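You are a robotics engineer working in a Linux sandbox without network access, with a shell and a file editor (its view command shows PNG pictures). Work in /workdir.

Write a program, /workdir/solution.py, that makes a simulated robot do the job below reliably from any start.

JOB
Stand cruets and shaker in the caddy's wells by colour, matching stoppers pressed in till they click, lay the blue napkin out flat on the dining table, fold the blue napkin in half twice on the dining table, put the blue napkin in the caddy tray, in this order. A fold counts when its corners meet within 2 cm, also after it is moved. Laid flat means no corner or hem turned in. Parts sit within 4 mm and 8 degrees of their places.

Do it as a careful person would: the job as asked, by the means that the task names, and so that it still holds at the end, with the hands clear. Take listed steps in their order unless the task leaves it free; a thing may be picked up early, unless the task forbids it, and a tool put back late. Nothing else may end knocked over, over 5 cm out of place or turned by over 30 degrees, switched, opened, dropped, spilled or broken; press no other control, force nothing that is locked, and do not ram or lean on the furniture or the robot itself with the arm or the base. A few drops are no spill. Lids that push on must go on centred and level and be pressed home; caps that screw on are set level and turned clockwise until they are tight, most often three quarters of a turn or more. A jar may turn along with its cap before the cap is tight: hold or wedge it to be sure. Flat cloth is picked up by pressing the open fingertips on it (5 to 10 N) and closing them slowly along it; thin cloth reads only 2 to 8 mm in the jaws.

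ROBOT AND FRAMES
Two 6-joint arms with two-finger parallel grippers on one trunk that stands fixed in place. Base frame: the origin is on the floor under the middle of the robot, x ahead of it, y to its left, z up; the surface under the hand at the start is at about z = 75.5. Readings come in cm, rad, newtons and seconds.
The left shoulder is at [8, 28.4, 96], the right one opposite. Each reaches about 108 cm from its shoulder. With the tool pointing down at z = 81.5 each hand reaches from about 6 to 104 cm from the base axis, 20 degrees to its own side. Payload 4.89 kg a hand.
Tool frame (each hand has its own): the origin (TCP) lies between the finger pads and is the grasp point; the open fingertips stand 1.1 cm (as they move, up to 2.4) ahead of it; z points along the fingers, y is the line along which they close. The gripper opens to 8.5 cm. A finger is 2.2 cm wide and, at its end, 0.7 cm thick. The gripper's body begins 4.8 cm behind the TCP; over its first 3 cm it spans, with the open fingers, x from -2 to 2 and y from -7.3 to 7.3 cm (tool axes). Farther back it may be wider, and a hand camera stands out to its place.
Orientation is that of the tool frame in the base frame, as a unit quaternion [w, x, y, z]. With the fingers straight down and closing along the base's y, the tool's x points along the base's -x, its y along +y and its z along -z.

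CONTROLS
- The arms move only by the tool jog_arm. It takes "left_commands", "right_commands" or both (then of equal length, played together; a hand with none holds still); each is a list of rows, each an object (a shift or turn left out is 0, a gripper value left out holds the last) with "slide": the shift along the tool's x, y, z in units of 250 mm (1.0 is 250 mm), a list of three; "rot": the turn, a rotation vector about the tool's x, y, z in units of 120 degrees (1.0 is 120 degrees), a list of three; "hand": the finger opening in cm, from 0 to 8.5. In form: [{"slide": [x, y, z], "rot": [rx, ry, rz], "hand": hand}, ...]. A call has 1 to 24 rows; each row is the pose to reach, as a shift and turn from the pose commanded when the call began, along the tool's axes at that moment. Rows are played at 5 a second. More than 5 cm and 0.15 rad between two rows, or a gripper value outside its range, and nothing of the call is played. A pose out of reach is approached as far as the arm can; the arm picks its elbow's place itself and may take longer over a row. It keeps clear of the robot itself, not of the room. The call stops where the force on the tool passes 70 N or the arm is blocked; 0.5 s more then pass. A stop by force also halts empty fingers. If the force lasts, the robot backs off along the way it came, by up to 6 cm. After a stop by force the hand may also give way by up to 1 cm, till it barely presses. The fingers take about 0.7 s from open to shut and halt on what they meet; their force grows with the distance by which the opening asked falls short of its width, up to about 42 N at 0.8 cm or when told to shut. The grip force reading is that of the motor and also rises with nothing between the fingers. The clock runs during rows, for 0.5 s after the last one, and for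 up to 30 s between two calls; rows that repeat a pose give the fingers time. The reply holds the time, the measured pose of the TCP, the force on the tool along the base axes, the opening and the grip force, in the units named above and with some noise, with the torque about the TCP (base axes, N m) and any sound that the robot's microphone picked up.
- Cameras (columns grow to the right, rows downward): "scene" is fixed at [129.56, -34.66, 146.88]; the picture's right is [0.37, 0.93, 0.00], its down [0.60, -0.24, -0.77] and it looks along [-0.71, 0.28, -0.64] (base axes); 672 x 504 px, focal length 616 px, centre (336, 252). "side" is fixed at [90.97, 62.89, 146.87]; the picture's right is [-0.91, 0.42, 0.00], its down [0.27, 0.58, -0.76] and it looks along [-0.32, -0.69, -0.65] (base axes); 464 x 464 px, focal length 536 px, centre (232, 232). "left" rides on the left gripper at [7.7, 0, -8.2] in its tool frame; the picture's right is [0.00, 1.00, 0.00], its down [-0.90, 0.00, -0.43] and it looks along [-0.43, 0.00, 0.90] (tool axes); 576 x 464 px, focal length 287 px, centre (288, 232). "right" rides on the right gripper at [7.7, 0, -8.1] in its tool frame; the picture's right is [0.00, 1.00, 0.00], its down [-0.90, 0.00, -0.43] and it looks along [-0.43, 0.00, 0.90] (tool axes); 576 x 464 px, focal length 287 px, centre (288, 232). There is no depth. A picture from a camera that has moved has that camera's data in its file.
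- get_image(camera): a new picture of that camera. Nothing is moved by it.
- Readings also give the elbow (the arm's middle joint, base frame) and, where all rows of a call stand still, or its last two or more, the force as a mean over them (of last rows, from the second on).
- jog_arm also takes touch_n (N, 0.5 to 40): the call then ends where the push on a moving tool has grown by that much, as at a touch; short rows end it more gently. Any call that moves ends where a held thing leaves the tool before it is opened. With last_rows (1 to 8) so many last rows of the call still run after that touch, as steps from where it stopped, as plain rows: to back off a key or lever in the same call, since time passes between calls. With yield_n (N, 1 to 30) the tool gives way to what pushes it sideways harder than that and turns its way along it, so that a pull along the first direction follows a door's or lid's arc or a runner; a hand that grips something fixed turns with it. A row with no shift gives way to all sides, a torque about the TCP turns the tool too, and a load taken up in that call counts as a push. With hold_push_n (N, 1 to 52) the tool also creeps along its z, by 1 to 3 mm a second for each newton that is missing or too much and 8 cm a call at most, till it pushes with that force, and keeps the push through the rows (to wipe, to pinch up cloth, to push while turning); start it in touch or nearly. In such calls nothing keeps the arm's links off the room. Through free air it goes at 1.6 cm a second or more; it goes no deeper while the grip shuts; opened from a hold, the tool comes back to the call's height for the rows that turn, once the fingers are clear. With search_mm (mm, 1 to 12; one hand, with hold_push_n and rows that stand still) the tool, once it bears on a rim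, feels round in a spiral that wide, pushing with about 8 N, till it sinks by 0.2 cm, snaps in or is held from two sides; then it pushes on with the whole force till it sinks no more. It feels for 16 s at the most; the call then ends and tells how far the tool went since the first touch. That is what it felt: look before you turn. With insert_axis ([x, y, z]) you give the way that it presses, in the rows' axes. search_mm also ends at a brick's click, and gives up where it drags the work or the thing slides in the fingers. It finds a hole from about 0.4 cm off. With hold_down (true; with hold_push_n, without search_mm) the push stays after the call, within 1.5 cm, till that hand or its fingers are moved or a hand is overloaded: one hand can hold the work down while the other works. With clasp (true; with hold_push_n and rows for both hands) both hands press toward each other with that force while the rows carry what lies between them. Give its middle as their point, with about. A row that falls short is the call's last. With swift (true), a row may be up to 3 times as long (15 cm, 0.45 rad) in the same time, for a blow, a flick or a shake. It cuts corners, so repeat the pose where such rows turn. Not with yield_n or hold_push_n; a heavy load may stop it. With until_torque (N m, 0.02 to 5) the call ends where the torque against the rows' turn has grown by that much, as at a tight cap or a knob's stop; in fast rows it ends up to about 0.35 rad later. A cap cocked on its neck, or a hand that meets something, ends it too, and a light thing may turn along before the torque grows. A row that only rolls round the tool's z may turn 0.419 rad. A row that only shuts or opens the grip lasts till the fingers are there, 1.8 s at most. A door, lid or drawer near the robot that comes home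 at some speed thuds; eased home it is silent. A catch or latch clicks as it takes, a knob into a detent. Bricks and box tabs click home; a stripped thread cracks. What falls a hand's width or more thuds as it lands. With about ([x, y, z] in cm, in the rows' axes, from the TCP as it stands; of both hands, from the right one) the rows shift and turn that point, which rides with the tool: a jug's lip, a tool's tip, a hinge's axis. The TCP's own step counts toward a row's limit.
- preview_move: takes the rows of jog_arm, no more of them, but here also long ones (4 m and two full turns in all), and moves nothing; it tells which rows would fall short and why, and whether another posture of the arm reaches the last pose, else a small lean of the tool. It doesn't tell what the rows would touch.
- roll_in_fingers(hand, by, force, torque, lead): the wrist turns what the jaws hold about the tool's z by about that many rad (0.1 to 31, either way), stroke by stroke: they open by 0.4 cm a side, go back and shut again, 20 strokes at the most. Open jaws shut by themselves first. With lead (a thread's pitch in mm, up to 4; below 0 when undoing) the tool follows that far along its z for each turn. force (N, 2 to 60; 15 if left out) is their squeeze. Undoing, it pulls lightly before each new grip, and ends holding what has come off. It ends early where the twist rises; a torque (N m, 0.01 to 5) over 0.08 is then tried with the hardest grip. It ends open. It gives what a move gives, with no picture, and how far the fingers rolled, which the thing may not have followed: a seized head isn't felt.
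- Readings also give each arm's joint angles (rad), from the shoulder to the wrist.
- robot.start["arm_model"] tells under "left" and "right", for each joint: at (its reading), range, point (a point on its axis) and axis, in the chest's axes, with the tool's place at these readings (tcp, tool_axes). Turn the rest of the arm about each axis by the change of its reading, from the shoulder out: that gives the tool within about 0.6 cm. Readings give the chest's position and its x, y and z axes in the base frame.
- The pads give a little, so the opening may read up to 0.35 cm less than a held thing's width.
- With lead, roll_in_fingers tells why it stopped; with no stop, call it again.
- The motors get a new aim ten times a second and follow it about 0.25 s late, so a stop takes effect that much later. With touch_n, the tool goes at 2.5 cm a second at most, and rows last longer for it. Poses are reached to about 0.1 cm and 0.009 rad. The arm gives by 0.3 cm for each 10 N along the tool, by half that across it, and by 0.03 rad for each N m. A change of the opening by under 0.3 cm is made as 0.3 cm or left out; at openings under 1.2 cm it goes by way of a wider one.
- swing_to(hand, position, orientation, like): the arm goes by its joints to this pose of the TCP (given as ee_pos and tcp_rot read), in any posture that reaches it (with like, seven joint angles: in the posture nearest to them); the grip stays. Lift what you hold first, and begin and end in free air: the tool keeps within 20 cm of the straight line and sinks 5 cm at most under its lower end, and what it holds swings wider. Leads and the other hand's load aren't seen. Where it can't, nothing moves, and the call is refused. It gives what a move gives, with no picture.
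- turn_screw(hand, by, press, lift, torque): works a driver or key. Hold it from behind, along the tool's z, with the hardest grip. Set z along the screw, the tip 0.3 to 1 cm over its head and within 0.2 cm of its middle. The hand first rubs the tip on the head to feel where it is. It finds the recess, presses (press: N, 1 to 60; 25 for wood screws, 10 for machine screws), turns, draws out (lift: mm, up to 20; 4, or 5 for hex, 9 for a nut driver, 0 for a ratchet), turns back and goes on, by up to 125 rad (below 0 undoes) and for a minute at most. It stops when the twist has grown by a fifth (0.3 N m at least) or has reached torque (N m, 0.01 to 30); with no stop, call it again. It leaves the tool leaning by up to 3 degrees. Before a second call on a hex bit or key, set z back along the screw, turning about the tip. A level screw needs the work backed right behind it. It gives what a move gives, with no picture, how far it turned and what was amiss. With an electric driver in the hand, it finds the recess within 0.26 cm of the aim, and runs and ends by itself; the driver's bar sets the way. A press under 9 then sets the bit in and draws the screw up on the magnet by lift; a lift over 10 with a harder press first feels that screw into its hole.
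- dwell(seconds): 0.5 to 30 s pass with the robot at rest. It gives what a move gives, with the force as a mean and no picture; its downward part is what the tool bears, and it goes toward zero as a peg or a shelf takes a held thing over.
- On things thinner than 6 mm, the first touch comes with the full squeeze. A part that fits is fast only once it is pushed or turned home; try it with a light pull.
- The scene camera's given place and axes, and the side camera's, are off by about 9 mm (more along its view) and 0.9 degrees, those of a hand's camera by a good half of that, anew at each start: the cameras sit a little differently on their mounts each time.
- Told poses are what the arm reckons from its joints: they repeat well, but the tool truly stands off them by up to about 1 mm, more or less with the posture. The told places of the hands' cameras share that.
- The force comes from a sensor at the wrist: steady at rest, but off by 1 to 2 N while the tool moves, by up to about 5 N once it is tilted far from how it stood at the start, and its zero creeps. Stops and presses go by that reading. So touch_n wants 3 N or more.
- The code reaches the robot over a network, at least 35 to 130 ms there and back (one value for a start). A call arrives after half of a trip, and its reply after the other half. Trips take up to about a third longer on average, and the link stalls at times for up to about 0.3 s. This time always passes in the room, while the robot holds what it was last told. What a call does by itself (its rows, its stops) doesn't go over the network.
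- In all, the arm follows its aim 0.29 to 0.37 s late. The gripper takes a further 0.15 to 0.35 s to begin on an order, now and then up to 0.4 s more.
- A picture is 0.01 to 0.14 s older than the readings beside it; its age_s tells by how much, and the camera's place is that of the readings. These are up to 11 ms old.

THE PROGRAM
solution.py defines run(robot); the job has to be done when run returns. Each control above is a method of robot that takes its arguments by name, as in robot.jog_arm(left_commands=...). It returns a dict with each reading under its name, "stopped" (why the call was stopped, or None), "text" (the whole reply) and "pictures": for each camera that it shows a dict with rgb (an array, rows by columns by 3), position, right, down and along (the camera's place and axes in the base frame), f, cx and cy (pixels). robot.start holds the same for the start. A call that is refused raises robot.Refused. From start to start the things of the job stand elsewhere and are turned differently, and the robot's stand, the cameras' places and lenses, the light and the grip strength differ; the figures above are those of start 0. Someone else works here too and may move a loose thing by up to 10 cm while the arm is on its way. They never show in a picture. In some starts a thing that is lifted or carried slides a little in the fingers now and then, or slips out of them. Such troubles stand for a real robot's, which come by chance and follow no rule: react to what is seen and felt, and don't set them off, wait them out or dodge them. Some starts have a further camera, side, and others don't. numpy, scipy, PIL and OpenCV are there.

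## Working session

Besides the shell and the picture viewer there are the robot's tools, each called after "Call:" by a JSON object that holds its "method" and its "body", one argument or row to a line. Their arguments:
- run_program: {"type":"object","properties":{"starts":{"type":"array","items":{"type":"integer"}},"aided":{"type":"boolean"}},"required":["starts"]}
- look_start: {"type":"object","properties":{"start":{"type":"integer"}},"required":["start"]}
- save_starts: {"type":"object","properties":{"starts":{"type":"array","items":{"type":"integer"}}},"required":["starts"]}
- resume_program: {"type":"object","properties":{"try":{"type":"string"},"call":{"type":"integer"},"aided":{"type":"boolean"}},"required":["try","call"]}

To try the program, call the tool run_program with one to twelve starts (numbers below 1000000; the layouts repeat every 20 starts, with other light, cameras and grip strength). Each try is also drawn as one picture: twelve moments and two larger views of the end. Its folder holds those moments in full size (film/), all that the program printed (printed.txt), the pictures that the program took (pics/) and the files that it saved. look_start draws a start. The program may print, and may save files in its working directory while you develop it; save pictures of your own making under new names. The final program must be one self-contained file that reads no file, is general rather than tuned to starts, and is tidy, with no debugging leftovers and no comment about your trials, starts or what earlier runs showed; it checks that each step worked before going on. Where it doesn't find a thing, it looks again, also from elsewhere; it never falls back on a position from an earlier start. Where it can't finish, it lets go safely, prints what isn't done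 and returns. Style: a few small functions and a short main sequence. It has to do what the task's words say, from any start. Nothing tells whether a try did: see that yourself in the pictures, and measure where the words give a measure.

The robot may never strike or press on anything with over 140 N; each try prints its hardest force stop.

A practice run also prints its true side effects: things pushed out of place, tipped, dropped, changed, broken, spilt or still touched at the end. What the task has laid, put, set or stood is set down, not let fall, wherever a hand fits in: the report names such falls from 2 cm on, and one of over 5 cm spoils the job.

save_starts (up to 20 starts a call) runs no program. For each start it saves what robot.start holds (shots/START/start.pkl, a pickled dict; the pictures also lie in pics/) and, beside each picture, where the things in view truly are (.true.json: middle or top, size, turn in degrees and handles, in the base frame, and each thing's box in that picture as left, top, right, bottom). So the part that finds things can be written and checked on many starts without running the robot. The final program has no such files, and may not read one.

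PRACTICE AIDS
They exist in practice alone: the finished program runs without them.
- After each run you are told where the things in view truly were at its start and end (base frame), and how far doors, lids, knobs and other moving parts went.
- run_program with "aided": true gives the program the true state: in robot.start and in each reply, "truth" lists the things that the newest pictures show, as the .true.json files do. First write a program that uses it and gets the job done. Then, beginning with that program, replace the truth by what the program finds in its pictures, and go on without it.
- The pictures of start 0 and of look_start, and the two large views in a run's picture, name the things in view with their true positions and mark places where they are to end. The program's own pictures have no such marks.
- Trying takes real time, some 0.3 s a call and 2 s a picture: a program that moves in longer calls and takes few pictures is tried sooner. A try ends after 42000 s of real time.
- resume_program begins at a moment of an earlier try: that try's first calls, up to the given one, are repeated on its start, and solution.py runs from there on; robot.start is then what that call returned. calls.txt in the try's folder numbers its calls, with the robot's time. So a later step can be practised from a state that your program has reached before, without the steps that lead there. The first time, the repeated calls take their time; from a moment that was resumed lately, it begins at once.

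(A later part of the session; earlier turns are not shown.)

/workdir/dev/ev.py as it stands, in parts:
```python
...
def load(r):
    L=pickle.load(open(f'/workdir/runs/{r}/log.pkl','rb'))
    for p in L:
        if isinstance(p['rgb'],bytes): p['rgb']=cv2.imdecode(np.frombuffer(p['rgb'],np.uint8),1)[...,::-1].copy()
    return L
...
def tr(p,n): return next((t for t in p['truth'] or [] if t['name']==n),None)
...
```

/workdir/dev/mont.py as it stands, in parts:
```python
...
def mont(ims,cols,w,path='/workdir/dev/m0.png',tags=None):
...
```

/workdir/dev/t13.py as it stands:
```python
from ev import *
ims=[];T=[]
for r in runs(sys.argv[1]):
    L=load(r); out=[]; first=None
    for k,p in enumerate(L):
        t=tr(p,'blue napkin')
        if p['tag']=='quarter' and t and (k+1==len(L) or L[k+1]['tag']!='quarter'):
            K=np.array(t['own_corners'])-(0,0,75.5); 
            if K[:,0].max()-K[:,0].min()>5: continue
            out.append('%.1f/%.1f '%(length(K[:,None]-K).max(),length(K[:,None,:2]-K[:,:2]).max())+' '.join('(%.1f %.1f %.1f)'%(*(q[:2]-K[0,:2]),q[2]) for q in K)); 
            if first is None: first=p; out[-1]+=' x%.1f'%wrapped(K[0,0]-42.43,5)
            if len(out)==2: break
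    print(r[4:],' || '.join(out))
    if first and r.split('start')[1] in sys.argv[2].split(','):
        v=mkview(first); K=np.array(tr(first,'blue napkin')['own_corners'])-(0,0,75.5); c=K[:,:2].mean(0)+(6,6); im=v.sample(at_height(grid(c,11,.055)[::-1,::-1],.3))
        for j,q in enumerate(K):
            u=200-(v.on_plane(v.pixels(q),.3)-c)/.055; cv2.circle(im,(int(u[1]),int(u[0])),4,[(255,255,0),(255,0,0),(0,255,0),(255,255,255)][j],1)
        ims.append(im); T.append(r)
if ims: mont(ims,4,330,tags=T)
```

```bash
cd /workdir; cat src/e_cloth.py src/f_main.py; cat dev/hook.py dev/fin.sh dev/ev.py dev/mk.sh
```

```text
# ---- Laying the napkin out flat ----

NAPKIN = 29.5
DIAGONAL = NAPKIN * np.sqrt(2)
PATIENCE = 1700

Corner = namedtuple('Corner', 'score xy inward')
Bite = namedtuple('Bite', 'xy yaw opening')


def see_napkin(bot, table, height=40):
    table.napkin = find(bot, spot_napkin, 'napkin', height, table.napkin.xy)
    return table.napkin.outline


def napkin_site(table, margin=5):
    """The place between the caddy and the drying tray that leaves the napkin this margin and lies most nearly ahead."""
    x, ys = np.clip(72, table.edge + 20, table.edge + 25), np.linspace(table.caddy.xy[1], table.drying_tray.xy[1], 150)
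    cover = grid((table.edge + 20, 0), NAPKIN / 2, 1).reshape(-1, 2)
    room = [min(box.gap(cover + (0, y)).min() for box in table.holders()) for y in ys]
    return np.array([x, ys[np.argmax(np.minimum(room, margin) - abs(ys) / 100)]])


def sharp_corners(outline):
    """The outline's tips in their order, scored by how much they look like a corner of the cloth."""
    def legs(reach):
        return ((np.roll(outline, turn, 0) - outline) @ [1, 1j] for turn in (-reach, reach))

    (ahead, behind), (near_ahead, near_behind) = legs(30), legs(10)
    wide, narrow = (np.angle(b / a, deg=True) % 360 for a, b in ((ahead, behind), (near_ahead, near_behind)))
    straight = ramp(np.minimum(abs(ahead), abs(behind)), 2.3, 2.85)
    scores = 0.05 + straight * np.exp(-((wide - 88) / 35) ** 2) * ramp(narrow, 145, 115)
    tips = np.flatnonzero((narrow == minimum_filter1d(narrow, 40, mode='wrap')) & (narrow < 165))
    return [Corner(scores[k], outline[k], np.angle(ahead[k], deg=True) + wide[k] / 2) for k in tips]


def best_hem(outline):
    """Score and ends, anticlockwise, of the stretch of the outline that is most likely a whole hem."""
    corners, hems = sharp_corners(outline), [(0, None, None)]
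    for k, first in enumerate(corners):
        between = 0
        for second in corners[k + 1:] + corners[:k]:
            hem = second.xy - first.xy
            fits = np.interp(length(hem), (18, 23, 26, 29, 31, 35), (0, 0.6, 0.65, 1, 1, 0))
            fits *= 0.5 + 0.5 * abs(hem[1]) / length(hem)
            hems.append((first.score * second.score * (1.1 - between) * fits, first, second))
            between = max(between, second.score)
    return max(hems, key=lambda hem: hem[0])


def corners_of(outline):
    """The near right, near left, far left and far right corner."""
    return outline[np.argmax(box_of(outline).inner(outline) @ [[-1, -1, 1, 1], [-1, 1, 1, -1]], 0)]


def flaw(outline, side):
    """How far an outline is from a square with this side, at the worst place."""
    box = box_of(outline)
    corners = box.outer(box.half * [(1, 1), (1, -1), (-1, 1), (-1, -1)])
    blunt = length(outline - corners[:, None]).min(1).max() / 1.4
    return max(abs(2 * box.half - side).max(), -box.gap(outline).min(), blunt)


def notch(outline):
    """How deep the outline's deepest notch is, under a chord of 3 cm."""
    behind, ahead = ((np.roll(outline, turn, 0) - outline) @ [1, 1j] for turn in (15, -15))
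    return ((behind.conj() * ahead).imag / abs(ahead - behind)).max()


def touch_down(bot, bites):
    bot.move({hand: [Aim(grip=bite.opening), Aim(z=max(bot.height(hand), 12)),
                     Aim(bite.xy, 12, bite.yaw, UPRIGHT), Aim(z=5)] for hand, bite in bites.items()})
    for hand, bite in bites.items():
        require(bot.go(hand, Aim(z=-0.6 - setback(bite.opening)), step=0.4, touch_n=4), 'a hand found no table')


def gather(bot, bites):
    """Presses the open fingertips on the cloth and closes them slowly along it."""
    touch_down(bot, bites)
    bot.move({hand: [Aim(bite.xy, bot.height(hand) + setback(bite.opening) - setback(grip), grip=grip)
                     for grip in (bite.opening, *np.linspace(bite.opening, 1.3, 6), SHUT, SHUT)]
              for hand, bite in bites.items()}, hold_push_n=13)


def hands_on_cloth(bot, least=THIN):
    """The hands that have at least so much cloth between their fingers."""
    return [hand for hand in HANDS if least < bot.opening(hand) < 1.2]


def holding(bot, hands, least=THIN):
    return set(hands) <= set(hands_on_cloth(bot, least))


def spread_back(bot, ways):
    """Opens the fingers on the table so that the outer one draws the gathered cloth out flat, and lifts them."""
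    grips = (SHUT, SHUT, *np.arange(1.3, 4.4, 0.7), *[4.4] * 4)
    bot.move({hand: [Aim(bot.place(hand) + way * grip / 2, grip=grip) for grip in grips] for hand, way in ways.items()},
             step=0.8, hold_push_n=4)
    bot.move({hand: [Aim(z=12)] for hand in ways}, step=2)


def trail_down(bot, ends, heading, drop, travel, lean=UPRIGHT, floor=0):
    """Lays hanging cloth down by drawing it along the heading; the fingertips stop over the ends."""
    course = ((0, drop + 2), (0.3, 0.85 * drop), (0.6, 0.5 * drop), (0.82, 0.18 * drop), (0.92, 1),
              (1, 0.3 + length(lean) / 60))
    paths = {hand: [Aim(end + (part - 1) * travel * unit(heading), floor + z, lean=lean) for part, z in course]
             for hand, end in ends.items()}
    bot.move({hand: path[:1] for hand, path in paths.items()}, step=2.5)
    bot.move({hand: path[1:] for hand, path in paths.items()}, step=1.8)


def either_side(middle, span, across):
    return {hand: middle + SIDE[hand] * span / 2 * unit(across) for hand in HANDS}


def hang_taut(bot, middle, across, height, longest, yaws):
    """Lifts the napkin and moves the hands apart till it is just taut; returns how far apart they are then."""
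    def span():
        return length(bot.place('left') - bot.place('right'))

    def pull():
        bot.wait(0.5)
        require(holding(bot, HANDS), 'the napkin slipped')
        return (bot.force('right') - bot.force('left'))[:2] @ unit(across) / 2

    ends = either_side(middle, min(span(), longest - 10.5), across)
    bot.move({hand: [Aim(z=12), Aim(xy, height, yaws.get(hand))] for hand, xy in ends.items()}, step=2.5)
    slack = pull()
    bot.move({hand: [Aim(xy)] for hand, xy in either_side(middle, longest, across).items()}, step=0.25, touch_n=3)
    return span() - np.clip(pull() - slack - 0.5, 0, 6) / 5


def take_corners(bot, corners, outward):
    """Gathers up corners; returns for each hand the yaw at which its corner points the outward way.

    Cloth pleats more readily along one diagonal than the other, so a thin bite is repeated crosswise.
    """
    yaws = {}
    for attempt, depth in enumerate((3.25, 3.5, 3.8, 4.1)):
        bites = {}
        for k, (hand, (_, tip, inward)) in enumerate(corners.items()):
            if hand not in hands_on_cloth(bot, FIRM):
                turn = np.clip(wrapped(outward[hand] + 180 - inward), -90, 90)
                yaws[hand] = wrapped(inward + 90 * (attempt + k + 1) + turn / 2, 180) + turn / 2
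                bites[hand] = Bite(tip + depth * unit(inward), yaws[hand] - turn, 4)
        gather(bot, bites)
        if holding(bot, corners, FIRM):
            return yaws
    raise Trouble('a corner was not picked up')


def shake_out(bot, site, first, second):
    """Lifts the napkin by the ends of a hem, so that it falls open, and lays it down on the site."""
    ahead = 1 if second.xy[1] > first.xy[1] else -1
    outward = {hand: bearing((ahead, SIDE[hand])) for hand in HANDS}
    yaws = take_corners(bot, dict(zip(HANDS[::-ahead], (first, second))), outward)
    span = hang_taut(bot, site - (8 * ahead, 0), 90, NAPKIN + 1.7, NAPKIN, yaws)
    trail_down(bot, either_side(site + (10 * ahead, 0), span, 90), 90 - 90 * ahead, NAPKIN - 3, NAPKIN)
    spread_back(bot, {hand: unit(outward[hand]) for hand in HANDS})


def unravel(bot, table):
    """Brings the napkin, which a hand holds anywhere, to lie as a triangle.

    Hanging cloth ends in a corner. The hands take that end in turns till they hold a diagonal.
    """
    site, hand = napkin_site(table), hands_on_cloth(bot)[0]
    for _ in range(5):
        other, way = OTHER[hand], 45 * SIDE[hand]
        let_go(bot, other, 3)
        park(bot, other)
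        bot.go(hand, Aim(z=12, lean=UPRIGHT), Aim(site, 25), Aim(z=41, yaw=-way), step=2.5)
        trail_down(bot, {hand: site + 17 * unit(way)}, way, 35, 39)
        table.napkin = spot_napkin(look(bot, other, site - 12 * unit(way), 32), site, 8) or table.napkin
        tip = max(sharp_corners(table.napkin.outline), key=lambda corner: length(corner.xy - bot.place(hand)))
        span = hang_taut(bot, site, way % 180, 26, DIAGONAL, take_corners(bot, {other: tip}, {other: way + 180}))
        if span > DIAGONAL - 10:
            trail_down(bot, either_side(site, span - 2.5, way % 180), -way, 21, 26)
            return spread_back(bot, {each: SIDE[each] * unit(way % 180) for each in HANDS})
        hand = other
    raise Trouble('the corners of the napkin were not found')


def draw_apart(bot, tips, pulls, turn, push):
    """Presses the shut fingertips on the cloth and moves each hand away from the other by its pulls in turn."""
    way = bearing(tips['left'] - tips['right'])
    touch_down(bot, {hand: Bite(tip, wrapped(way + turn, 180), SHUT) for hand, tip in tips.items()})
    bot.move({hand: [Aim(), *(Aim(tip + SIDE[hand] * pull * unit(way)) for pull in pulls[hand]), Aim()]
              for hand, tip in tips.items()}, step=0.4, hold_push_n=push)
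    bot.move({hand: [Aim(z=6)] for hand in HANDS}, step=2)


def stretch(bot, corners):
    """Draws opposite corners apart till the diagonals have their length."""
    for left, right in sorted((corners[[1, 3]], corners[[2, 0]]), key=lambda pair: length(pair[0] - pair[1])):
        inset, slack = 1.3 * unit(bearing(left - right)), min(DIAGONAL - length(left - right), 7)
        if slack > 0.4:
            draw_apart(bot, {'left': left - inset, 'right': right + inset}, dict.fromkeys(HANDS, [slack / 2]), 0, 4)


def tug(bot, outline, count):
    """Pins the outline's deepest dent, at a tip if one shows there, and draws the cloth away to undo a pleat."""
    box = box_of(outline)
    tips = [tip.xy for tip in sharp_corners(outline) if box.gap(tip.xy) < box.gap(outline).min() / 3]
    tip = min(tips or outline, key=box.gap)
    inward = bearing(box.xy - tip)
    far = box.outer(np.clip(box.inner(tip + 24 * unit(inward + (0, 40, -40)[count % 3])), 2 - box.half, box.half - 2))
    pinning, drawing = HANDS if far[1] < tip[1] else HANDS[::-1]
    draw_apart(bot, {pinning: tip + (0.2, -0.1)[count % 2] * unit(inward), drawing: far},
               {pinning: (0, 0), drawing: (4, 2)}, 90, 10)


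def lies_free(table, outline):
    return min(box.gap(outline).min() for box in table.holders()) > -0.3 and outline[:, 0].min() > table.edge


def take_any_corner(bot, outline):
    tip = max(sharp_corners(outline), key=lambda corner: corner.score)
    hand = hand_for(tip.xy)
    park(bot, OTHER[hand])
    take_corners(bot, {hand: tip}, {hand: 45 * SIDE[hand]})


def lay_flat(bot, table):
    """Shakes out, stretches and tugs at the napkin till it lies on the free table as a square."""
    flaws, shakes, tugs = [], 0, 0
    while bot.state['t'] < PATIENCE:
        if hands_on_cloth(bot):
            unravel(bot, table)
            flaws, shakes = [], 0
        outline = see_napkin(bot, table)
        free, spread, (score, *hem) = lies_free(table, outline), area(outline) / NAPKIN ** 2, best_hem(outline)
        flaws.append(max(flaw(outline, NAPKIN), 2 * notch(outline)))
        gaining = len(flaws) < 3 or flaws[-1] < flaws[-2] - 0.15
        least_spread, worst_flaw = (0.97, 0.7) if gaining else (0.95, 1 + tugs / 16)
        roughly_square = free and spread > 0.68 and flaws[-1] < 7
        if free and spread > least_spread and flaws[-1] < worst_flaw:
            return
        if roughly_square and gaining:
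            stretch(bot, corners_of(outline))
        elif roughly_square and tugs < 8:
            tug(bot, outline, tugs)
            stretch(bot, corners_of(see_napkin(bot, table)))
            tugs += 1
        elif free and score > 0.02 and (shakes == 0 or spread > 0.65 and shakes < 4):
            shake_out(bot, napkin_site(table), *hem)
            flaws, shakes, tugs = [], shakes + 1, 0
        else:
            take_any_corner(bot, outline)
    raise Trouble('the napkin does not lie flat')


# ---- Folding and stowing the napkin ----
#
# Fingertips that gather on top of folded cloth leave the lower layers behind. So the first fold
# ends with the hems just over the table's edge, where a finger can scoop up all layers at once.

def let_go(bot, hand, opening):
    """Opens the fingers a little and draws them off the cloth along their length."""
    bot.go(hand, Aim(grip=opening), Aim())
    back = bot.position(hand) + bot.rotation(hand).apply([0, 0, -4])
    bot.go(hand, Aim(back[:2], back[2]), Aim(z=max(back[2], 14.5), lean=UPRIGHT), step=2)


def scoop(bot, hand, edge, y, yaw):
    """Brings a hand's lower finger up under the overhanging hems and shuts the upper one on them."""
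    def lower_tip(x, z, grip=7):
        x, z = (edge + x, z) + grip / 2 * unit(42) + setback(grip) * unit(-48)
        return Aim((x, y), z, yaw, (-42, 0), grip)

    bot.go(hand, lower_tip(-3, 8), lower_tip(-3, 0), lower_tip(-2.5, -3.5), step=3)
    bot.go(hand, lower_tip(-0.15, -3.5), lower_tip(-0.15, -0.5), lower_tip(0.3, 0.45), step=0.7)
    bot.go(hand, *(lower_tip(0.3, 0.45, grip) for grip in (*np.linspace(6.3, 1.3, 8), SHUT, SHUT)))


def fold_once(bot, table, keeper):
    """Lifts the napkin by its middle line, so that the halves hang together, and lays it along the table's edge.

    One hand, the keeper, keeps its end of the fold.
    """
    site, corners = napkin_site(table, 1.8), corners_of(table.napkin.outline)
    ends = {'left': corners[[1, 2]].mean(0) + (0.05, 0), 'right': corners[[0, 3]].mean(0) + (0.3, 0)}
    across = bearing(ends['left'] - ends['right'])
    gather(bot, {hand: Bite(end - 2 * SIDE[hand] * unit(across), across - 90 - 90 * SIDE[hand], 4)
                 for hand, end in ends.items()})
    require(holding(bot, HANDS), 'the middle of the napkin was not picked up')
    ys = {hand: site[1] + SIDE[hand] * length(bot.place('left') - bot.place('right')) / 2 for hand in HANDS}
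    bot.move({hand: [Aim(z=16.7), Aim((table.edge + 10, y), yaw=-90 * SIDE[hand])] for hand, y in ys.items()}, step=2)
    require(holding(bot, HANDS), 'the napkin slipped')
    trail_down(bot, {hand: np.array([table.edge + 12.7, y]) for hand, y in ys.items()}, 0, 12.7, 17, (30, 0))
    let_go(bot, OTHER[keeper], 2.5)
    middle = np.array([table.edge + 5, site[1]])
    table.napkin = spot_napkin(look(bot, OTHER[keeper], middle, 30), middle, 5) or table.napkin
    hem = corners_of(table.napkin.outline)[:2]
    require(abs(length(hem[1] - hem[0]) - NAPKIN) < 1.2 and abs(hem[:, 0] - table.edge + 0.6).max() < 1,
            'the first fold does not lie along the edge')


def fold_again(bot, table, keeper):
    """Rolls the keeper's end of the strip over onto the other one, with a hand at each of its corners."""
    scooper, side, ends = OTHER[keeper], SIDE[keeper], corners_of(table.napkin.outline)[:2, 1]
    scoop(bot, scooper, table.edge, ends.mean() + side * (np.ptp(ends) / 2 - 2.3), 90 * side)
    require(holding(bot, HANDS), 'the end of the strip was not picked up')

    def aim(hand, part):
        x, y, z = bot.position(hand)
        roll = min(part / 0.85, 1)
        x -= 0.4 * part + 0.7 * side * SIDE[hand] * np.sin(np.pi * roll)
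        z += np.interp(part, (0, 0.2, 0.4, 0.7, 1), (0, 5.4, 7.2, 5.4, 0.7))
        return Aim((x, y + part * (ends.sum() + 0.1 * side - 2 * y)), z, SIDE[hand] * (180 * roll - 90), grip=SHUT)

    bot.move({hand: [aim(hand, part) for part in np.arange(1, 11) / 10] for hand in HANDS}, step=1.5)
    bot.go(scooper, Aim(z=bot.height(scooper) + 0.3, grip=1.3), Aim(),
           Aim(bot.place(scooper) - (3.5, 0), lean=(-36, 0)), Aim(z=13, lean=UPRIGHT), step=1)
    let_go(bot, keeper, 2.5)


def keeper_for(table):
    return 'right'


def fold_twice(bot, table):
    fold_once(bot, table, keeper_for(table))
    fold_again(bot, table, keeper_for(table))
    require(flaw(see_napkin(bot, table, 28), NAPKIN / 2 + 0.4) < 1.5, 'the corners of the folds do not meet')


def stow(bot, table):
    """Carries the folded napkin by its corners, tilted so that it hangs flat, and trails it across the caddy's tray."""
    side, ends = SIDE[keeper_for(table)], corners_of(table.napkin.outline)[:2, 1]
    scoop(bot, 'right', table.edge, ends.mean() - side * (np.ptp(ends) / 2 - 3.3), 90 * side)
    require(holding(bot, ['right']), 'the folded napkin was not picked up')
    start, tilt = bot.place('right'), 28 * side
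    bot.go('right', Aim(start + (2, 0), 4.5), Aim(start + (8, 3 * side), 13),
           Aim(start + (11, 4 * side), 22, lean=(0, tilt)), step=2)
    bot.go('right', Aim(table.caddy.xy, yaw=tilt, lean=abs(tilt) * unit(tilt)), step=2.5)
    with suppress(Trouble):
        follow_caddy(bot, table, hidden=0.3)
    require(holding(bot, ['right']), 'the folded napkin slipped')
    tray = Box(table.caddy.xy, wrapped(table.caddy.heading, 90) - 90 * side)
    behind = tray.heading + tilt
    bot.go('right', Aim(yaw=behind + 90 * side))
    trail_down(bot, {'right': tray.outer((-5.7, -4.2 * side))}, behind + 180, 17, 21,
               tilt * unit(behind + 90) - 10 * unit(behind), FLOOR + 0.5)
    let_go(bot, 'right', 2)
    table.napkin = table.napkin._replace(xy=table.caddy.xy)
    outline = see_napkin(bot, table, 28)
    require(table.caddy.gap(outline).max() < 0 and flaw(outline, NAPKIN / 2 + 0.4) < 3,
            'the napkin is not neatly in the tray')


# ---- The job ----

def retried(times, attempt, recover):
    """Makes attempts till one works, recovering after each that does not."""
    for left in reversed(range(times)):
        try:
            return attempt()
        except Trouble:
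            recover()
            if not left:
                raise


def run(robot):
    bot = Bot(robot)
    steps = ['bottles in their wells and stoppered', 'napkin laid flat', 'napkin folded twice', 'napkin in the caddy']
    done = 0

    def napkin_steps():
        nonlocal done
        for done, step in enumerate((lay_flat, fold_twice, stow), 1):
            step(bot, table)

    try:
        table = retried(3, partial(survey, bot), partial(park, bot, *HANDS))
        fill_wells(bot, table)
        retried(12, napkin_steps, partial(bot.wait, 1))
    except Trouble as trouble:
        print(f'Stopped because {trouble}. Not done: {"; ".join(steps[done:])}.')
        for hand in HANDS:
            with suppress(Trouble):
                free_hand(bot, hand)
    for hand in HANDS:
        with suppress(Trouble):
            park(bot, hand)


import pickle as _pk, functools as _ft
LOG=[]; TAG=['']; B=[None]
def note(*a): print('%4d'%B[0].robot.n,*[np.round(x,2).tolist() if isinstance(x,(np.ndarray,float,np.floating)) else x for x in a],file=open('notes.txt','a'))
class Count:
    def __init__(s,r): s.r=r; s.n=0
    def __getattr__(s,k):
        a=getattr(s.r,k)
        if k in('start','Refused'): return a
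        def f(**o):
            s.n+=1; rep=a(**o)
            if rep.get('stopped') and 'changed' not in rep['stopped'] and 'it sank' not in rep['stopped']: note('STOP',rep['stopped'][:90],rep['left_ee_pos'],rep['right_ee_pos'])
            if rep.get('heard'): note('HEARD',rep['heard'])
            return rep
        return f
_init=Bot.__init__
def _i(self,r): _init(self,Count(r)); B[0]=self
Bot.__init__=_i
_view=Bot.view
def _logview(self,camera):
    v=_view(self,camera); p=dict(v.picture,cam=camera,tag=TAG[0],truth=self.state.get('truth'),mount=self.mount[camera].copy(),t=self.state['t'],n=self.robot.n)
    if camera in HANDS: p['posture']=self.posture(camera); p['w']=self.opening(camera)
    p['rgb']=cv2.imencode('.jpg',p['rgb'][...,::-1],[cv2.IMWRITE_JPEG_QUALITY,96,cv2.IMWRITE_JPEG_SAMPLING_FACTOR,cv2.IMWRITE_JPEG_SAMPLING_FACTOR_444])[1].tobytes()
    LOG.append(p); return v
Bot.view=_logview
def pic(cam,tag): t=TAG[0]; TAG[0]=tag; v=B[0].view(cam); TAG[0]=t; return v
def truth(n): return next((t for t in B[0].state.get('truth') or [] if t['name']==n),None)
def dump(): _pk.dump(LOG,open('log.pkl','wb'))
def wrap(name,before=None,after=None,tag=None):
    f=globals()[name]
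    def g(*a,**k):
        t=TAG[0]
        if tag: TAG[0]=tag(*a,**k) if callable(tag) else tag
        try:
            if before: before(*a,**k)
            r=f(*a,**k)
            if after: after(r,*a,**k)
            return r
        finally: TAG[0]=t
    globals()[name]=g
_ti=Trouble.__init__
def _t(self,m): _ti(self,m); note('TROUBLE',m[:110])
Trouble.__init__=_t
def gaps(tag):
    t=truth('blue napkin')
    if not t: return
    K=np.array(t['own_corners']); D=length(K[:,None]-K)
    if np.sort(D.ravel())[7]>12: return note('  ',tag,'open',t['lies_open'],'diag',D[0,2],D[1,3])
    if D.max()>20:
        K=K[np.argsort(K[:,1])]; return note('  ',tag,'R',K[:2].ravel()-np.tile([TB[0].edge,0,75.5],2),'L',K[2:].ravel()-np.tile([TB[0].edge,0,75.5],2))
    note('  ',tag,'MAX %.1f'%D.max(),(K-K.mean(0)).round(1)[:,:2].tolist(),'x',K[:,0].mean()-TB[0].edge,'top',t['top_z'])
def err(name,xy):
    t=truth(name); return None if t is None else (np.round(xy-t['centre'][:2],2).tolist(),t['tilt'])
TB=[None]
wrap('survey',tag='survey',after=lambda r,b:(TB.__setitem__(0,r),note('survey t',b.state['t'],'edge',r.edge,r.caddy.xy,float(r.caddy.heading),r.drying_tray.xy,2*r.drying_tray.half,''.join(sorted(r.wells,key=lambda k:r.wells[k][1])))))
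wrap('fit_mount',after=lambda r,*a:note('mount',r[0][:3],r[1]))
wrap('locate',tag=lambda b,t,p,*a:'loc '+p.name)
wrap('advance',tag=lambda b,t,h,p,s:'adv '+p.name,before=lambda b,t,h,p,s:note(p.name,h,'%.2f'%s.score,s.xy,s.tilt,s.heading,err(p.name,s.xy)))
wrap('lower_into',after=lambda r,b,xy,z,m:note('   in',r,b.height('right')-z,b.place('right')-xy,b.heard))
wrap('press_home',after=lambda r,b,p:note('   press',b.heard))
wrap('see_napkin',tag=lambda b,t,h=40:'flat' if h==40 else 'quarter',after=lambda o,b,t,h=40:(note('nap t',round(b.state['t']),'area',area(o)/NAPKIN**2,'flaw',flaw(o,NAPKIN if h==40 else NAPKIN/2+.4),2*box_of(o).half,box_of(o).xy),gaps('true')))
wrap('gather',after=lambda r,b,q:note('   gather',[(h[0],x.xy.round().tolist(),b.opening(h)) for h,x in q.items()]))
wrap('scoop',before=lambda b,h,e,y,w:gaps('pre'),after=lambda r,b,h,e,y,w:(pic(h,'scoop'),note('   scoop',b.opening(h),b.force(h)),gaps('post')))
wrap('tug',before=lambda b,o,c:note('   TUG',c))
wrap('feel_seat',after=lambda r,b,t,p:note('   FEEL',p.name,p in t.seated))
wrap('unravel',tag='kite',before=lambda b,t:note('UNRAVEL',hands_on_cloth(b)))
wrap('shake_out',before=lambda b,s,p,q:note('   shake %.2f %.2f'%(p.score,q.score),length(p.xy-q.xy),[round(float(length(np.array(truth('blue napkin')['own_corners'])[:,:2]-c.xy).min()),1) for c in (p,q)] if truth('blue napkin') else ''))
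wrap('hang_taut',after=lambda r,*a:(note('   taut',r),pic('scene','taut')))
def _cerr(r,b,t,**k):
    c=truth('caddy tray')
    if c and length(t.caddy.xy-c['top'][:2])>.8: note('   caddy off',t.caddy.xy-c['top'][:2])
wrap('follow_caddy',after=_cerr)
wrap('fold_once',tag='strip'); wrap('stow',tag='stow')
_run=run
def run(robot):
    try: _run(robot)
    finally: dump()
# very compact whole-run notes
r=$1; shift
for s in "$@"; do echo "== $s $(cat /workdir/runs/${r}_start$s/printed.txt | head -3)"; awk '
/ mount /{ if ($NF<0.85) print; next }
/ survey t /{ printf "survey %s edge %s | ", $4,$6; next }
/ (left|right) 0\.[0-9][0-9] \[/{ n[$2 $3]++; if (n[$2 $3]>2 || $8!=0) printf "%s:%s %s %s tilt%s | ",$1,$2,$3,$4,$8; next }
/in True/{ if ($4>0.3 || $4<-0.3) printf "%s | ",$0; next }
/press snap/{next}
/HEARD snap/{next}
/ post /{next}
/ pre R/{next}
/true open/{next}
/ shake /{next}
/STOP/{next}
/ nap t /{ printf "%s:t%s A%s F%s | ", $1,$4,$6,$8; next }
/gather/{ gsub(/\[[0-9. ,-]*\],/,""); gsub(/[][(),\x27]/,""); $1=""; $2="g"; printf "%s | ",$0; next }
/MAX/{ printf "%s %s | ",$2,$4; next }
/scoop/{ printf "sc %s | ",$3; next }
/TROUBLE/{ printf "%s | ",substr($0,1,70); next }
{printf "%s | ",$0}
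END{print ""}' /workdir/runs/${r}_start$s/notes.txt | sed -E 's/ +/ /g'; done
import sys,pickle,glob,time; sys.path.insert(0,'/workdir/dev')
from mont import *
import os
for f in sorted(glob.glob('/workdir/src/[a-y]_*.py')): exec(compile(open(f).read(),f,'exec'))
cv2.setNumThreads(1)
PARTS={p.name:p for p in BOTTLES+STOPPERS}
def mkview(p,mount=None):
    v=View(p,p.get('mount',np.zeros(6)) if mount is None else mount)
    if 'posture' in p: v.hide_fingers(p['posture'][:3],tool_rotation(p['posture'][3],p['posture'][4:]),p['w'])
    return v
def load(r):
    L=pickle.load(open(f'/workdir/runs/{r}/log.pkl','rb'))
    for p in L:
        if isinstance(p['rgb'],bytes): p['rgb']=cv2.imdecode(np.frombuffer(p['rgb'],np.uint8),1)[...,::-1].copy()
    return L
def runs(r): return sorted((f.split('/')[-2] for x in r.split(',') for f in glob.glob(f'/workdir/runs/{x}*/log.pkl')),key=lambda f:int(f.split('start')[1]))
def tr(p,n): return next((t for t in p['truth'] or [] if t['name']==n),None)
def crop(v,xy,z,s=None,shape=None,half=6):
    G=at_height(grid(xy,half,half/60),z); im=v.sample(G).copy()
    if s is not None:
        sh,_=draw(v,shape,at_height(s.xy,z),s.tilt,s.heading,G,half/60)
        e=(cv2.dilate(sh,np.ones((2,2)))!=cv2.erode(sh,np.ones((2,2)))); im[e]=im[e]//2+[0,127,127]
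    return im
cd /workdir; cat src/[a-y]_*.py dev/hook.py "${@}" > solution.py; python -m py_compile solution.py
```

```bash
cd /workdir/dev; sh fin.sh 066 133 134 137; echo; cat ../runs/066_start137/notes.txt; python t13.py 066 x
```

```text
== 133 The white stopper is in its cruet, but gave no click.
survey 170.5 edge 42.44 | 210 press | 270:t595 A0.32 F10.37 | g r 0.32 l 0.2 | 278 taut 22.49 | 290:t652 A0.91 F2.49 | 306:t694 A1.0 F0.59 | g l 0.32 r 0.24 | sc 0.2 | 334:t770 A0.25 F0.51 | true 2.4 | pre 2.4 | sc 0.36 | 353:t811 A0.27 F1.05 | true 2.1 | 
== 134 
survey 141.9 edge 42.44 | 126 TROUBLE stopped in row 7 (right hand): the held thing left the to | 133:soy cruet right tilt0 | 237:white stopper right tilt63 | 248:white stopper right tilt0 | 282:red stopper right tilt63 | 293:red stopper right tilt0 | 309:red stopper right tilt90 | 320:red stopper right tilt63 | 331:red stopper right tilt63 | 342:red stopper right tilt63 | 353:red stopper right tilt63 | 364:red stopper right tilt63 | 376:red stopper right tilt63 | 387:red stopper right tilt63 | 398:red stopper right tilt0 | 450:t1006 A0.21 F15.41 | true 19.2 | g r 0.41 | 453 UNRAVEL ['right'] | g l 0.24 | 469 taut 32.86 | 480:t1094 A0.38 F12.5 | g l 0.24 r 0.24 | 488 taut 20.08 | 500:t1147 A0.64 F4.66 | g r 0.0 | g r 0.24 | 506 UNRAVEL ['right'] | g l 0.41 | 521 taut 34.31 | 532:t1248 A0.46 F9.59 | g l 0.29 r 0.36 | 540 taut 27.07 | 552:t1302 A0.91 F1.61 | 568:t1342 A0.92 F1.21 | 584:t1381 A0.93 F1.13 | 584 TUG 0 | 595:t1409 A0.91 F2.48 | 611:t1450 A0.92 F1.29 | 611 TUG 1 | 622:t1478 A0.91 F1.55 | 638:t1519 A0.95 F1.38 | 638 TUG 2 | 649:t1547 A0.94 F1.38 | 665:t1586 A0.95 F1.1 | 676:t1613 A0.96 F1.0 | g l 0.36 r 0.36 | sc 0.19 | 702:t1686 A0.26 F0.98 | true 1.9 | pre 1.9 | sc 0.41 | 718:t1722 A0.28 F1.02 | true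 2.2 | 
== 137 Stopped because the soy cruet was not found. Not done: bottles in their wells and stoppered; napkin laid flat; napkin folded twice; napkin in the caddy.
 90 TROUBLE the soy cruet was not found | 180 TROUBLE the soy cruet was not found | 270 TROUBLE the soy cruet was not found | 

  90 TROUBLE the soy cruet was not found
 180 TROUBLE the soy cruet was not found
 270 TROUBLE the soy cruet was not found
start120 1.4/1.3 (0.0 0.0 0.4) (-1.1 0.7 0.1) (-1.2 0.4 -0.3) (-0.7 0.1 0.6) x0.5 || 1.7/1.6 (0.0 0.0 1.0) (-0.5 -1.4 0.8) (-0.4 -1.5 0.7) (0.4 -0.4 1.8)
start121 1.0/1.0 (0.0 0.0 0.3) (-0.4 0.0 0.1) (-0.7 0.0 0.0) (-1.0 -0.1 0.6) x0.4 || 1.0/1.0 (0.0 0.0 0.9) (0.1 -0.7 0.8) (0.1 -1.0 0.7) (0.3 -0.6 1.1)
start125 0.8/0.5 (0.0 0.0 0.5) (0.1 0.3 0.1) (0.0 0.4 0.0) (-0.1 -0.1 0.6) x-0.6 || 1.0/0.9 (0.0 0.0 1.1) (-0.4 -0.3 0.8) (-0.7 -0.2 0.7) (0.2 -0.1 1.2)
start128 0.7/0.6 (0.0 0.0 0.4) (-0.5 0.3 0.1) (-0.5 0.1 0.0) (-0.3 0.3 0.4) x0.1 || 1.3/1.2 (0.0 0.0 1.0) (-0.7 -0.9 0.9) (-0.7 -1.0 0.7) (-0.5 0.0 1.1)
start129 1.0/1.0 (0.0 0.0 0.1) (0.3 1.0 0.2) (0.3 0.8 0.1) (0.4 0.2 0.7) x-0.9 || 1.1/1.0 (0.0 0.0 1.3) (-0.8 0.2 1.4) (-0.8 0.2 1.3) (0.2 0.4 1.7)
start132 0.8/0.7 (0.0 0.0 0.3) (-0.3 0.2 0.1) (-0.3 0.4 0.0) (-0.7 0.0 0.6) x-0.3 || 0.7/0.7 (0.0 0.0 0.9) (-0.2 -0.5 0.8) (-0.5 -0.5 0.7) (0.1 -0.4 1.1)
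start133 2.4/2.4 (0.0 0.0 0.1) (0.8 2.2 0.3) (0.8 2.3 0.1) (0.8 0.2 0.5) x-1.1 || 2.1/2.1 (0.0 0.0 1.2) (-1.5 0.0 1.4) (-1.7 0.0 1.3) (0.2 0.8 1.3)
start134 1.9/1.9 (0.0 0.0 0.2) (-1.0 -1.0 -0.2) (-0.9 -1.2 1.2) (-0.7 -1.8 0.4) x0.3 || 2.2/2.1 (0.0 0.0 1.1) (0.9 -0.8 0.7) (1.9 -0.2 2.1) (2.1 0.1 1.7)
start135 1.5/0.9 (0.0 0.0 0.0) (0.1 0.9 0.0) (0.0 0.3 -0.7) (0.5 0.4 0.7) x-0.7 || 1.4/1.1 (0.0 0.0 1.1) (-0.9 -0.2 0.8) (-0.5 -0.5 0.7) (-0.2 0.6 1.5)
start136 1.0/1.0 (0.0 0.0 0.2) (-0.4 -0.3 0.1) (-0.8 -0.6 0.1) (-0.8 -0.1 0.7) x0.1 || 1.4/1.4 (0.0 0.0 0.9) (0.7 -1.0 0.8) (0.7 -1.2 0.7) (0.3 -0.5 1.1)
start137 
start138 1.2/0.8 (0.0 0.0 0.4) (-0.8 0.0 0.2) (-0.8 0.0 -0.5) (-0.7 -0.3 0.5) x0.2 || 1.4/1.4 (0.0 0.0 1.0) (0.0 -1.3 0.8) (-0.1 -1.4 0.7) (0.0 -0.4 1.0)
```

```bash
cd /workdir/dev; cat ../runs/066_start134/notes.txt | cut -c1-170 | head -150; cat s2.py s3.py s4.py mont.py
```

```text
  67 mount [0.36, -0.09, -0.43] 0.91
  67 mount [0.05, 0.07, 0.56] 1.0
  73 survey t 141.9 edge 42.44 [62.8, -35.88] 0.0 [65.18, 25.99] [24.54, 19.83] greenredwhiteblack
  78 chili cruet left 0.35 [72.03, 20.18] 0 0 ([0.03, 0.08], 0)
  92 chili cruet right 0.50 [62.97, -18.87] 0 0 ([0.07, 0.03], 0)
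 100    in True 0.04 [0.01, -0.0] 
 108 soy cruet left 0.36 [64.66, 21.77] 0 0 ([0.06, 0.07], 0)
 122 soy cruet right 0.36 [62.58, -18.89] 0 0 ([-0.22, -0.19], 7)
 126 STOP stopped in row 7 (right hand): the held thing left the tool; the commanded pose is now the [55.15, 52.09, 99.93] [65.96, -23.57, 86.76]
 126 TROUBLE stopped in row 7 (right hand): the held thing left the tool; the commanded pose is now the measured one
 133 soy cruet right 0.32 [64.33, -19.53] 0 0 ([-0.07, -0.03], 2)
 147    in True -0.05 [-0.07, -0.15] 
 155 vinegar cruet left 0.45 [73.93, 29.01] 0 0 ([0.03, 0.11], 0)
 169 vinegar cruet right 0.49 [63.14, -18.98] 0 0 ([0.04, 0.02], 2)
 181    in True -0.07 [0.01, -0.09] 
 189 sesame shaker left 0.23 [66.65, 30.59] 0 0 ([0.05, 0.09], 0)
 203 sesame shaker right 0.39 [62.99, -18.9] 0 0 ([0.09, 0.0], 2)
 215    in True -0.11 [-0.04, -0.13] 
 223 white stopper left 0.62 [57.24, 22.39] 0 0 ([0.14, -0.01], 0)
 237 white stopper right 0.53 [62.45, -19.35] 63 -90 ([0.05, 0.05], 63)
 248 white stopper right 0.68 [61.5, -19.24] 0 0 ([-0.1, 0.36], 13)
 257    in True 0.11 [0.03, 0.34] 
 259 HEARD snap
 260    press snap
 268 red stopper left 0.49 [58.3, 27.78] 0 0 ([0.0, 0.08], 0)
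 282 red stopper right 0.47 [63.37, -19.42] 63 20 ([0.07, 0.08], 64)
 293 red stopper right 0.45 [62.76, -19.05] 0 0 ([-0.14, 0.45], 28)
 309 red stopper right 0.43 [60.26, -18.63] 90 90 ([0.06, 0.07], 90)
 320 red stopper right 0.45 [61.44, -19.14] 63 -60 ([0.04, 0.06], 63)
 331 red stopper right 0.42 [59.3, -18.0] 63 140 ([0.0, 0.2], 63)
 342 red stopper right 0.44 [62.11, -18.48] 63 70 ([0.01, 0.12], 63)
 353 red stopper right 0.39 [60.48, -21.42] 63 -90 ([-0.02, -0.02], 63)
 364 red stopper right 0.42 [59.04, -21.12] 63 -140 ([-0.06, -0.02], 63)
 376 red stopper right 0.43 [62.52, -18.65] 63 60 ([0.02, 0.15], 63)
 387 red stopper right 0.45 [62.49, -17.19] 63 30 ([0.09, 0.11], 63)
 398 red stopper right 0.62 [62.46, -17.11] 0 0 ([0.06, 0.09], 0)
 406    in True 0.15 [0.04, -0.01] 
 408 HEARD snap
 409    press snap
 417 black stopper left 0.53 [59.39, 33.15] 0 0 ([-0.01, 0.05], 0)
 431 black stopper right 0.37 [63.41, -18.76] 0 0 ([0.01, 0.14], 0)
 442    in True 0.19 [0.06, 0.03] 
 443 HEARD snap
 444    press snap
 450 nap t 1006 area 0.21 flaw 15.41 [18.78, 14.09] [66.12, -24.38]
 450    true MAX 19.2 [[-8.4, 3.2], [-2.1, -6.2], [-0.1, 2.2], [10.6, 0.9]] x 20.96 top 82.2
 453    gather [('r', [62.0, -31.0], 0.41)]
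 453 UNRAVEL ['right']
 465    gather [('l', [58.0, 0.0], 0.24)]
 469    taut 32.86
 480 nap t 1094 area 0.38 flaw 12.5 [38.32, 17.0] [64.1, -8.41]
 480    true open 0.38 diag 7.75 38.76
 480    shake 1.04 1.02 25.28 [0.0, 0.3]
 484    gather [('l', [56.0, 6.0], 0.24), ('r', [62.0, -13.0], 0.24)]
 488    taut 20.08
 500 nap t 1147 area 0.64 flaw 4.66 [27.07, 26.39] [67.14, -4.92]
 500    true open 0.64 diag 29.88 33.88
 503    gather [('r', [56.0, -16.0], 0.0)]
 506    gather [('r', [56.0, -16.0], 0.24)]
 506 UNRAVEL ['right']
 517    gather [('l', [67.0, 10.0], 0.41)]
 521    taut 34.31
 532 nap t 1248 area 0.46 flaw 9.59 [37.06, 20.25] [62.02, -10.64]
 532    true open 0.46 diag 34.91 3.6
 532    shake 0.78 0.99 27.98 [0.2, 0.1]
 536    gather [('l', [56.0, 5.0], 0.29), ('r', [59.0, -17.0], 0.36)]
 540    taut 27.07
 552 nap t 1302 area 0.91 flaw 1.61 [29.15, 29.28] [68.13, -6.23]
 552    true open 0.9 diag 39.22 38.96
 568 nap t 1342 area 0.92 flaw 1.21 [28.97, 29.31] [67.19, -5.68]
 568    true open 0.9 diag 40.53 39.46
 584 nap t 1381 area 0.93 flaw 1.13 [29.08, 29.56] [66.49, -5.68]
 584    true open 0.93 diag 40.38 40.15
 584    TUG 0
 595 nap t 1409 area 0.91 flaw 2.48 [29.25, 29.71] [65.4, -6.65]
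 595    true open 0.9 diag 38.18 41.41
 611 nap t 1450 area 0.92 flaw 1.29 [29.05, 29.67] [65.86, -6.08]
 611    true open 0.92 diag 40.59 40.09
 611    TUG 1
 622 nap t 1478 area 0.91 flaw 1.55 [29.27, 29.4] [66.27, -6.65]
 622    true open 0.91 diag 39.67 40.05
 638 nap t 1519 area 0.95 flaw 1.38 [29.33, 29.95] [65.81, -6.08]
 638    true open 0.96 diag 41.01 40.98
 638    TUG 2
 649 nap t 1547 area 0.94 flaw 1.38 [29.28, 29.9] [65.18, -5.48]
 649    true open 0.94 diag 40.84 40.8
 665 nap t 1586 area 0.95 flaw 1.1 [29.52, 30.0] [65.49, -5.64]
 665    true open 0.95 diag 41.75 40.88
 676 nap t 1613 area 0.96 flaw 1.0 [29.51, 30.05] [65.38, -5.73]
 676    true open 0.96 diag 41.62 41.22
 680    gather [('l', [65.0, 7.0], 0.36), ('r', [66.0, -19.0], 0.36)]
 687    pre R [-0.84, -18.2, -0.1, -0.74, -17.4, 0.4] L [-0.54, 11.5, 0.1, 0.56, 12.2, 0.4]
 691    scoop 0.19 [0.6, 0.0, -1.4]
 691    post R [-0.54, -18.1, 1.1, -0.54, -17.2, 1.5] L [-0.64, 11.4, 0.0, 0.46, 12.1, 0.4]
 702 nap t 1686 area 0.26 flaw 0.98 [15.41, 15.64] [49.11, 5.0]
 702    true MAX 1.9 [[0.7, 1.0], [-0.3, 0.0], [-0.2, -0.2], [-0.0, -0.8]] x -0.39 top 77.5
 702    pre MAX 1.9 [[0.7, 1.0], [-0.3, 0.0], [-0.2, -0.2], [-0.0, -0.8]] x -0.39 top 77.5
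 706    scoop 0.41 [2.7, 0.1, 8.0]
 706    post MAX 1.9 [[0.4, 1.1], [-0.1, -0.0], [-0.2, -0.2], [-0.0, -0.8]] x -0.52 top 77.7
 718 nap t 1722 area 0.28 flaw 1.02 [16.08, 15.82] [61.93, -36.73]
 718    true MAX 2.2 [[-1.2, 0.2], [-0.3, -0.6], [0.7, 0.0], [0.9, 0.3]] x 13.68 top 78.0
from ev import *
# s2.py run start:n,... width cols half
run=sys.argv[1]; ims=[];T=[]; half=float(sys.argv[5]) if len(sys.argv)>5 else 22
C={}
for it in sys.argv[2].split(','):
    s,n=it.split(':'); L=C.setdefault(s,None) or load(f'{run}_start{s}'); C[s]=L
    p=min(L,key=lambda p:abs(p['n']-int(n))); v=mkview(p); t=tr(p,'blue napkin')
    c=np.array(t['centre'])-(0,0,75.5) if t else np.array([65,0,.5])
    if p['cam'] in HANDS and p['posture'][2]>10:
        im=v.sample(at_height(grid(c[:2],half,half/200)[::-1,::-1],.3))
        for q in (t or {}).get('own_corners',[]):
            u=200-(v.on_plane(v.pixels(np.array(q)-(0,0,75.5)),.3)-c[:2])*200/half; cv2.circle(im,(int(u[1]),int(u[0])),5,(255,255,0),1)
    elif p['cam'] in HANDS: im=v.rgb[:,56:520]
    else: im=cv2.getRectSubPix(v.rgb,(int(2*half*v.f/length(c-v.eye)),)*2,tuple(map(float,v.pixels(c))))
    ims.append(im); T.append(it)
ims[0]=cv2.resize(ims[0],(300,300))
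mont(ims,int(sys.argv[4]),int(sys.argv[3]),tags=T)
from ev import *
# s3.py run start:n,... width cols : raw pictures
run=sys.argv[1]; ims=[];T=[];C={}
for it in sys.argv[2].split(','):
    s,n=it.split(':'); L=C.setdefault(s,None) or load(f'{run}_start{s}'); C[s]=L
    p=min(L,key=lambda p:abs(p['n']-int(n))); ims.append(p['rgb']); T.append(f"{s}:{p['n']} {p['cam']}")
mont(ims,int(sys.argv[4]),int(sys.argv[3]),tags=T)
from ev import *
# s4.py run width cols [tags] : all logged pictures after resume (flat rectified, close raw crop)
L=[p for p in load(sys.argv[1]) if p['tag'] in (sys.argv[4] if len(sys.argv)>4 else 'flat,close').split(',')]; ims=[];T=[]
for k,p in enumerate(L):
    v=mkview(p); t=tr(p,'blue napkin')
    if p['tag']=='flat':
        if k+1<len(L) and L[k+1]['tag']=='flat' and L[k+1]['n']-p['n']<=2: continue
        c=np.array(t['centre'][:2]); im=v.sample(at_height(grid(c,20,.1)[::-1,::-1],.3))
        for q in t['own_corners']:
            u=200-(v.on_plane(v.pixels(np.array(q)-(0,0,75.5)),.3)-c)*10; cv2.circle(im,(int(u[1]),int(u[0])),5,(255,255,0),1)
    else:
        im=v.rgb.copy()
        for q in (t or {}).get('own_corners',[]): cv2.circle(im,tuple(int(a) for a in v.pixels(np.array(q)-(0,0,75.5))),3,(255,255,0),1)
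        im=cv2.resize(im[110:390,148:428],(401,401))
    ims.append(im); T.append(str(p['n']))
mont(ims,int(sys.argv[3]),int(sys.argv[2]),tags=T)
import sys,cv2,numpy as np
def mont(ims,cols,w,path='/workdir/dev/m0.png',tags=None):
    out=[]
    for i,im in enumerate(ims):
        if im.ndim==2: im=np.dstack([im]*3)
        h=int(round(w*ims[0].shape[0]/ims[0].shape[1]))
        im=cv2.resize(np.ascontiguousarray(im).astype(np.uint8),(w,h),interpolation=cv2.INTER_AREA if im.shape[1]>w else cv2.INTER_CUBIC)
        if tags: cv2.putText(im,str(tags[i]),(3,13),0,0.45,(0,0,0),3); cv2.putText(im,str(tags[i]),(3,13),0,0.45,(255,255,0),1)
        out.append(im)
    while len(out)%cols: out.append(out[0]*0)
    cv2.imwrite(path,np.vstack([np.hstack(out[i:i+cols]) for i in range(0,len(out),cols)])[...,::-1])
```

```bash
cd /workdir/dev; python - <<'E'
from ev import *
L=load('066_start137')
for p in L[:24]: print(p['n'],p['cam'],p['tag'],np.round(p.get('posture',[0])[:4],0), tr(p,'soy cruet') and tr(p,'soy cruet')['centre'])
S=[p for p in L if p['tag'].startswith('loc')][:6]
mont([p['rgb'] for p in S],3,480,tags=[p['n'] for p in S])
E
```

```text
3 scene survey [0] [65.8, 22.6, 80.0]
5 right survey [ 63. -35.  25. -60.] [65.8, 22.6, 80.0]
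7 right survey [ 63. -37.  26.  -0.] [65.8, 22.6, 80.0]
9 scene survey [0] [65.8, 22.6, 80.0]
11 left survey [ 65.  29.  27. -60.] [65.8, 22.6, 80.0]
13 left survey [65. 28. 27. -0.] [65.8, 22.6, 80.0]
15 left survey [65. 27. 28. 60.] [65.8, 22.6, 80.0]
17 left survey [ 63.  29.  28. -60.] [65.8, 22.6, 80.0]
19 left survey [63. 28. 28.  0.] [65.8, 22.6, 80.0]
21 scene survey [0] [65.8, 22.6, 80.0]
23 right survey [ 66.   2.  29. -60.] [65.8, 22.6, 80.0]
25 right survey [66. -2. 30.  0.] [65.8, 22.6, 80.0]
32 left loc soy cruet [ 66.  28.  17. -60.] [65.8, 22.6, 80.0]
34 left loc soy cruet [68. 24. 18. -0.] [65.8, 22.6, 80.0]
36 left loc soy cruet [66. 25. 18. 60.] [65.8, 22.6, 80.0]
38 left loc soy cruet [ 65.  22.  18. -60.] [65.8, 22.6, 80.0]
40 left loc soy cruet [68. 23. 17.  0.] [65.8, 22.6, 80.0]
42 left loc soy cruet [66. 25. 17. 60.] [65.8, 22.6, 80.0]
44 left loc soy cruet [ 65.  22.  18. -60.] [65.8, 22.6, 80.0]
46 left loc soy cruet [68. 23. 18.  0.] [65.8, 22.6, 80.0]
48 left loc soy cruet [66. 25. 17. 60.] [65.8, 22.6, 80.0]
50 left loc soy cruet [ 65.  22.  18. -60.] [65.8, 22.6, 80.0]
52 left loc soy cruet [68. 23. 17.  0.] [65.8, 22.6, 80.0]
54 left loc soy cruet [66. 25. 17. 60.] [65.8, 22.6, 80.0]
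```

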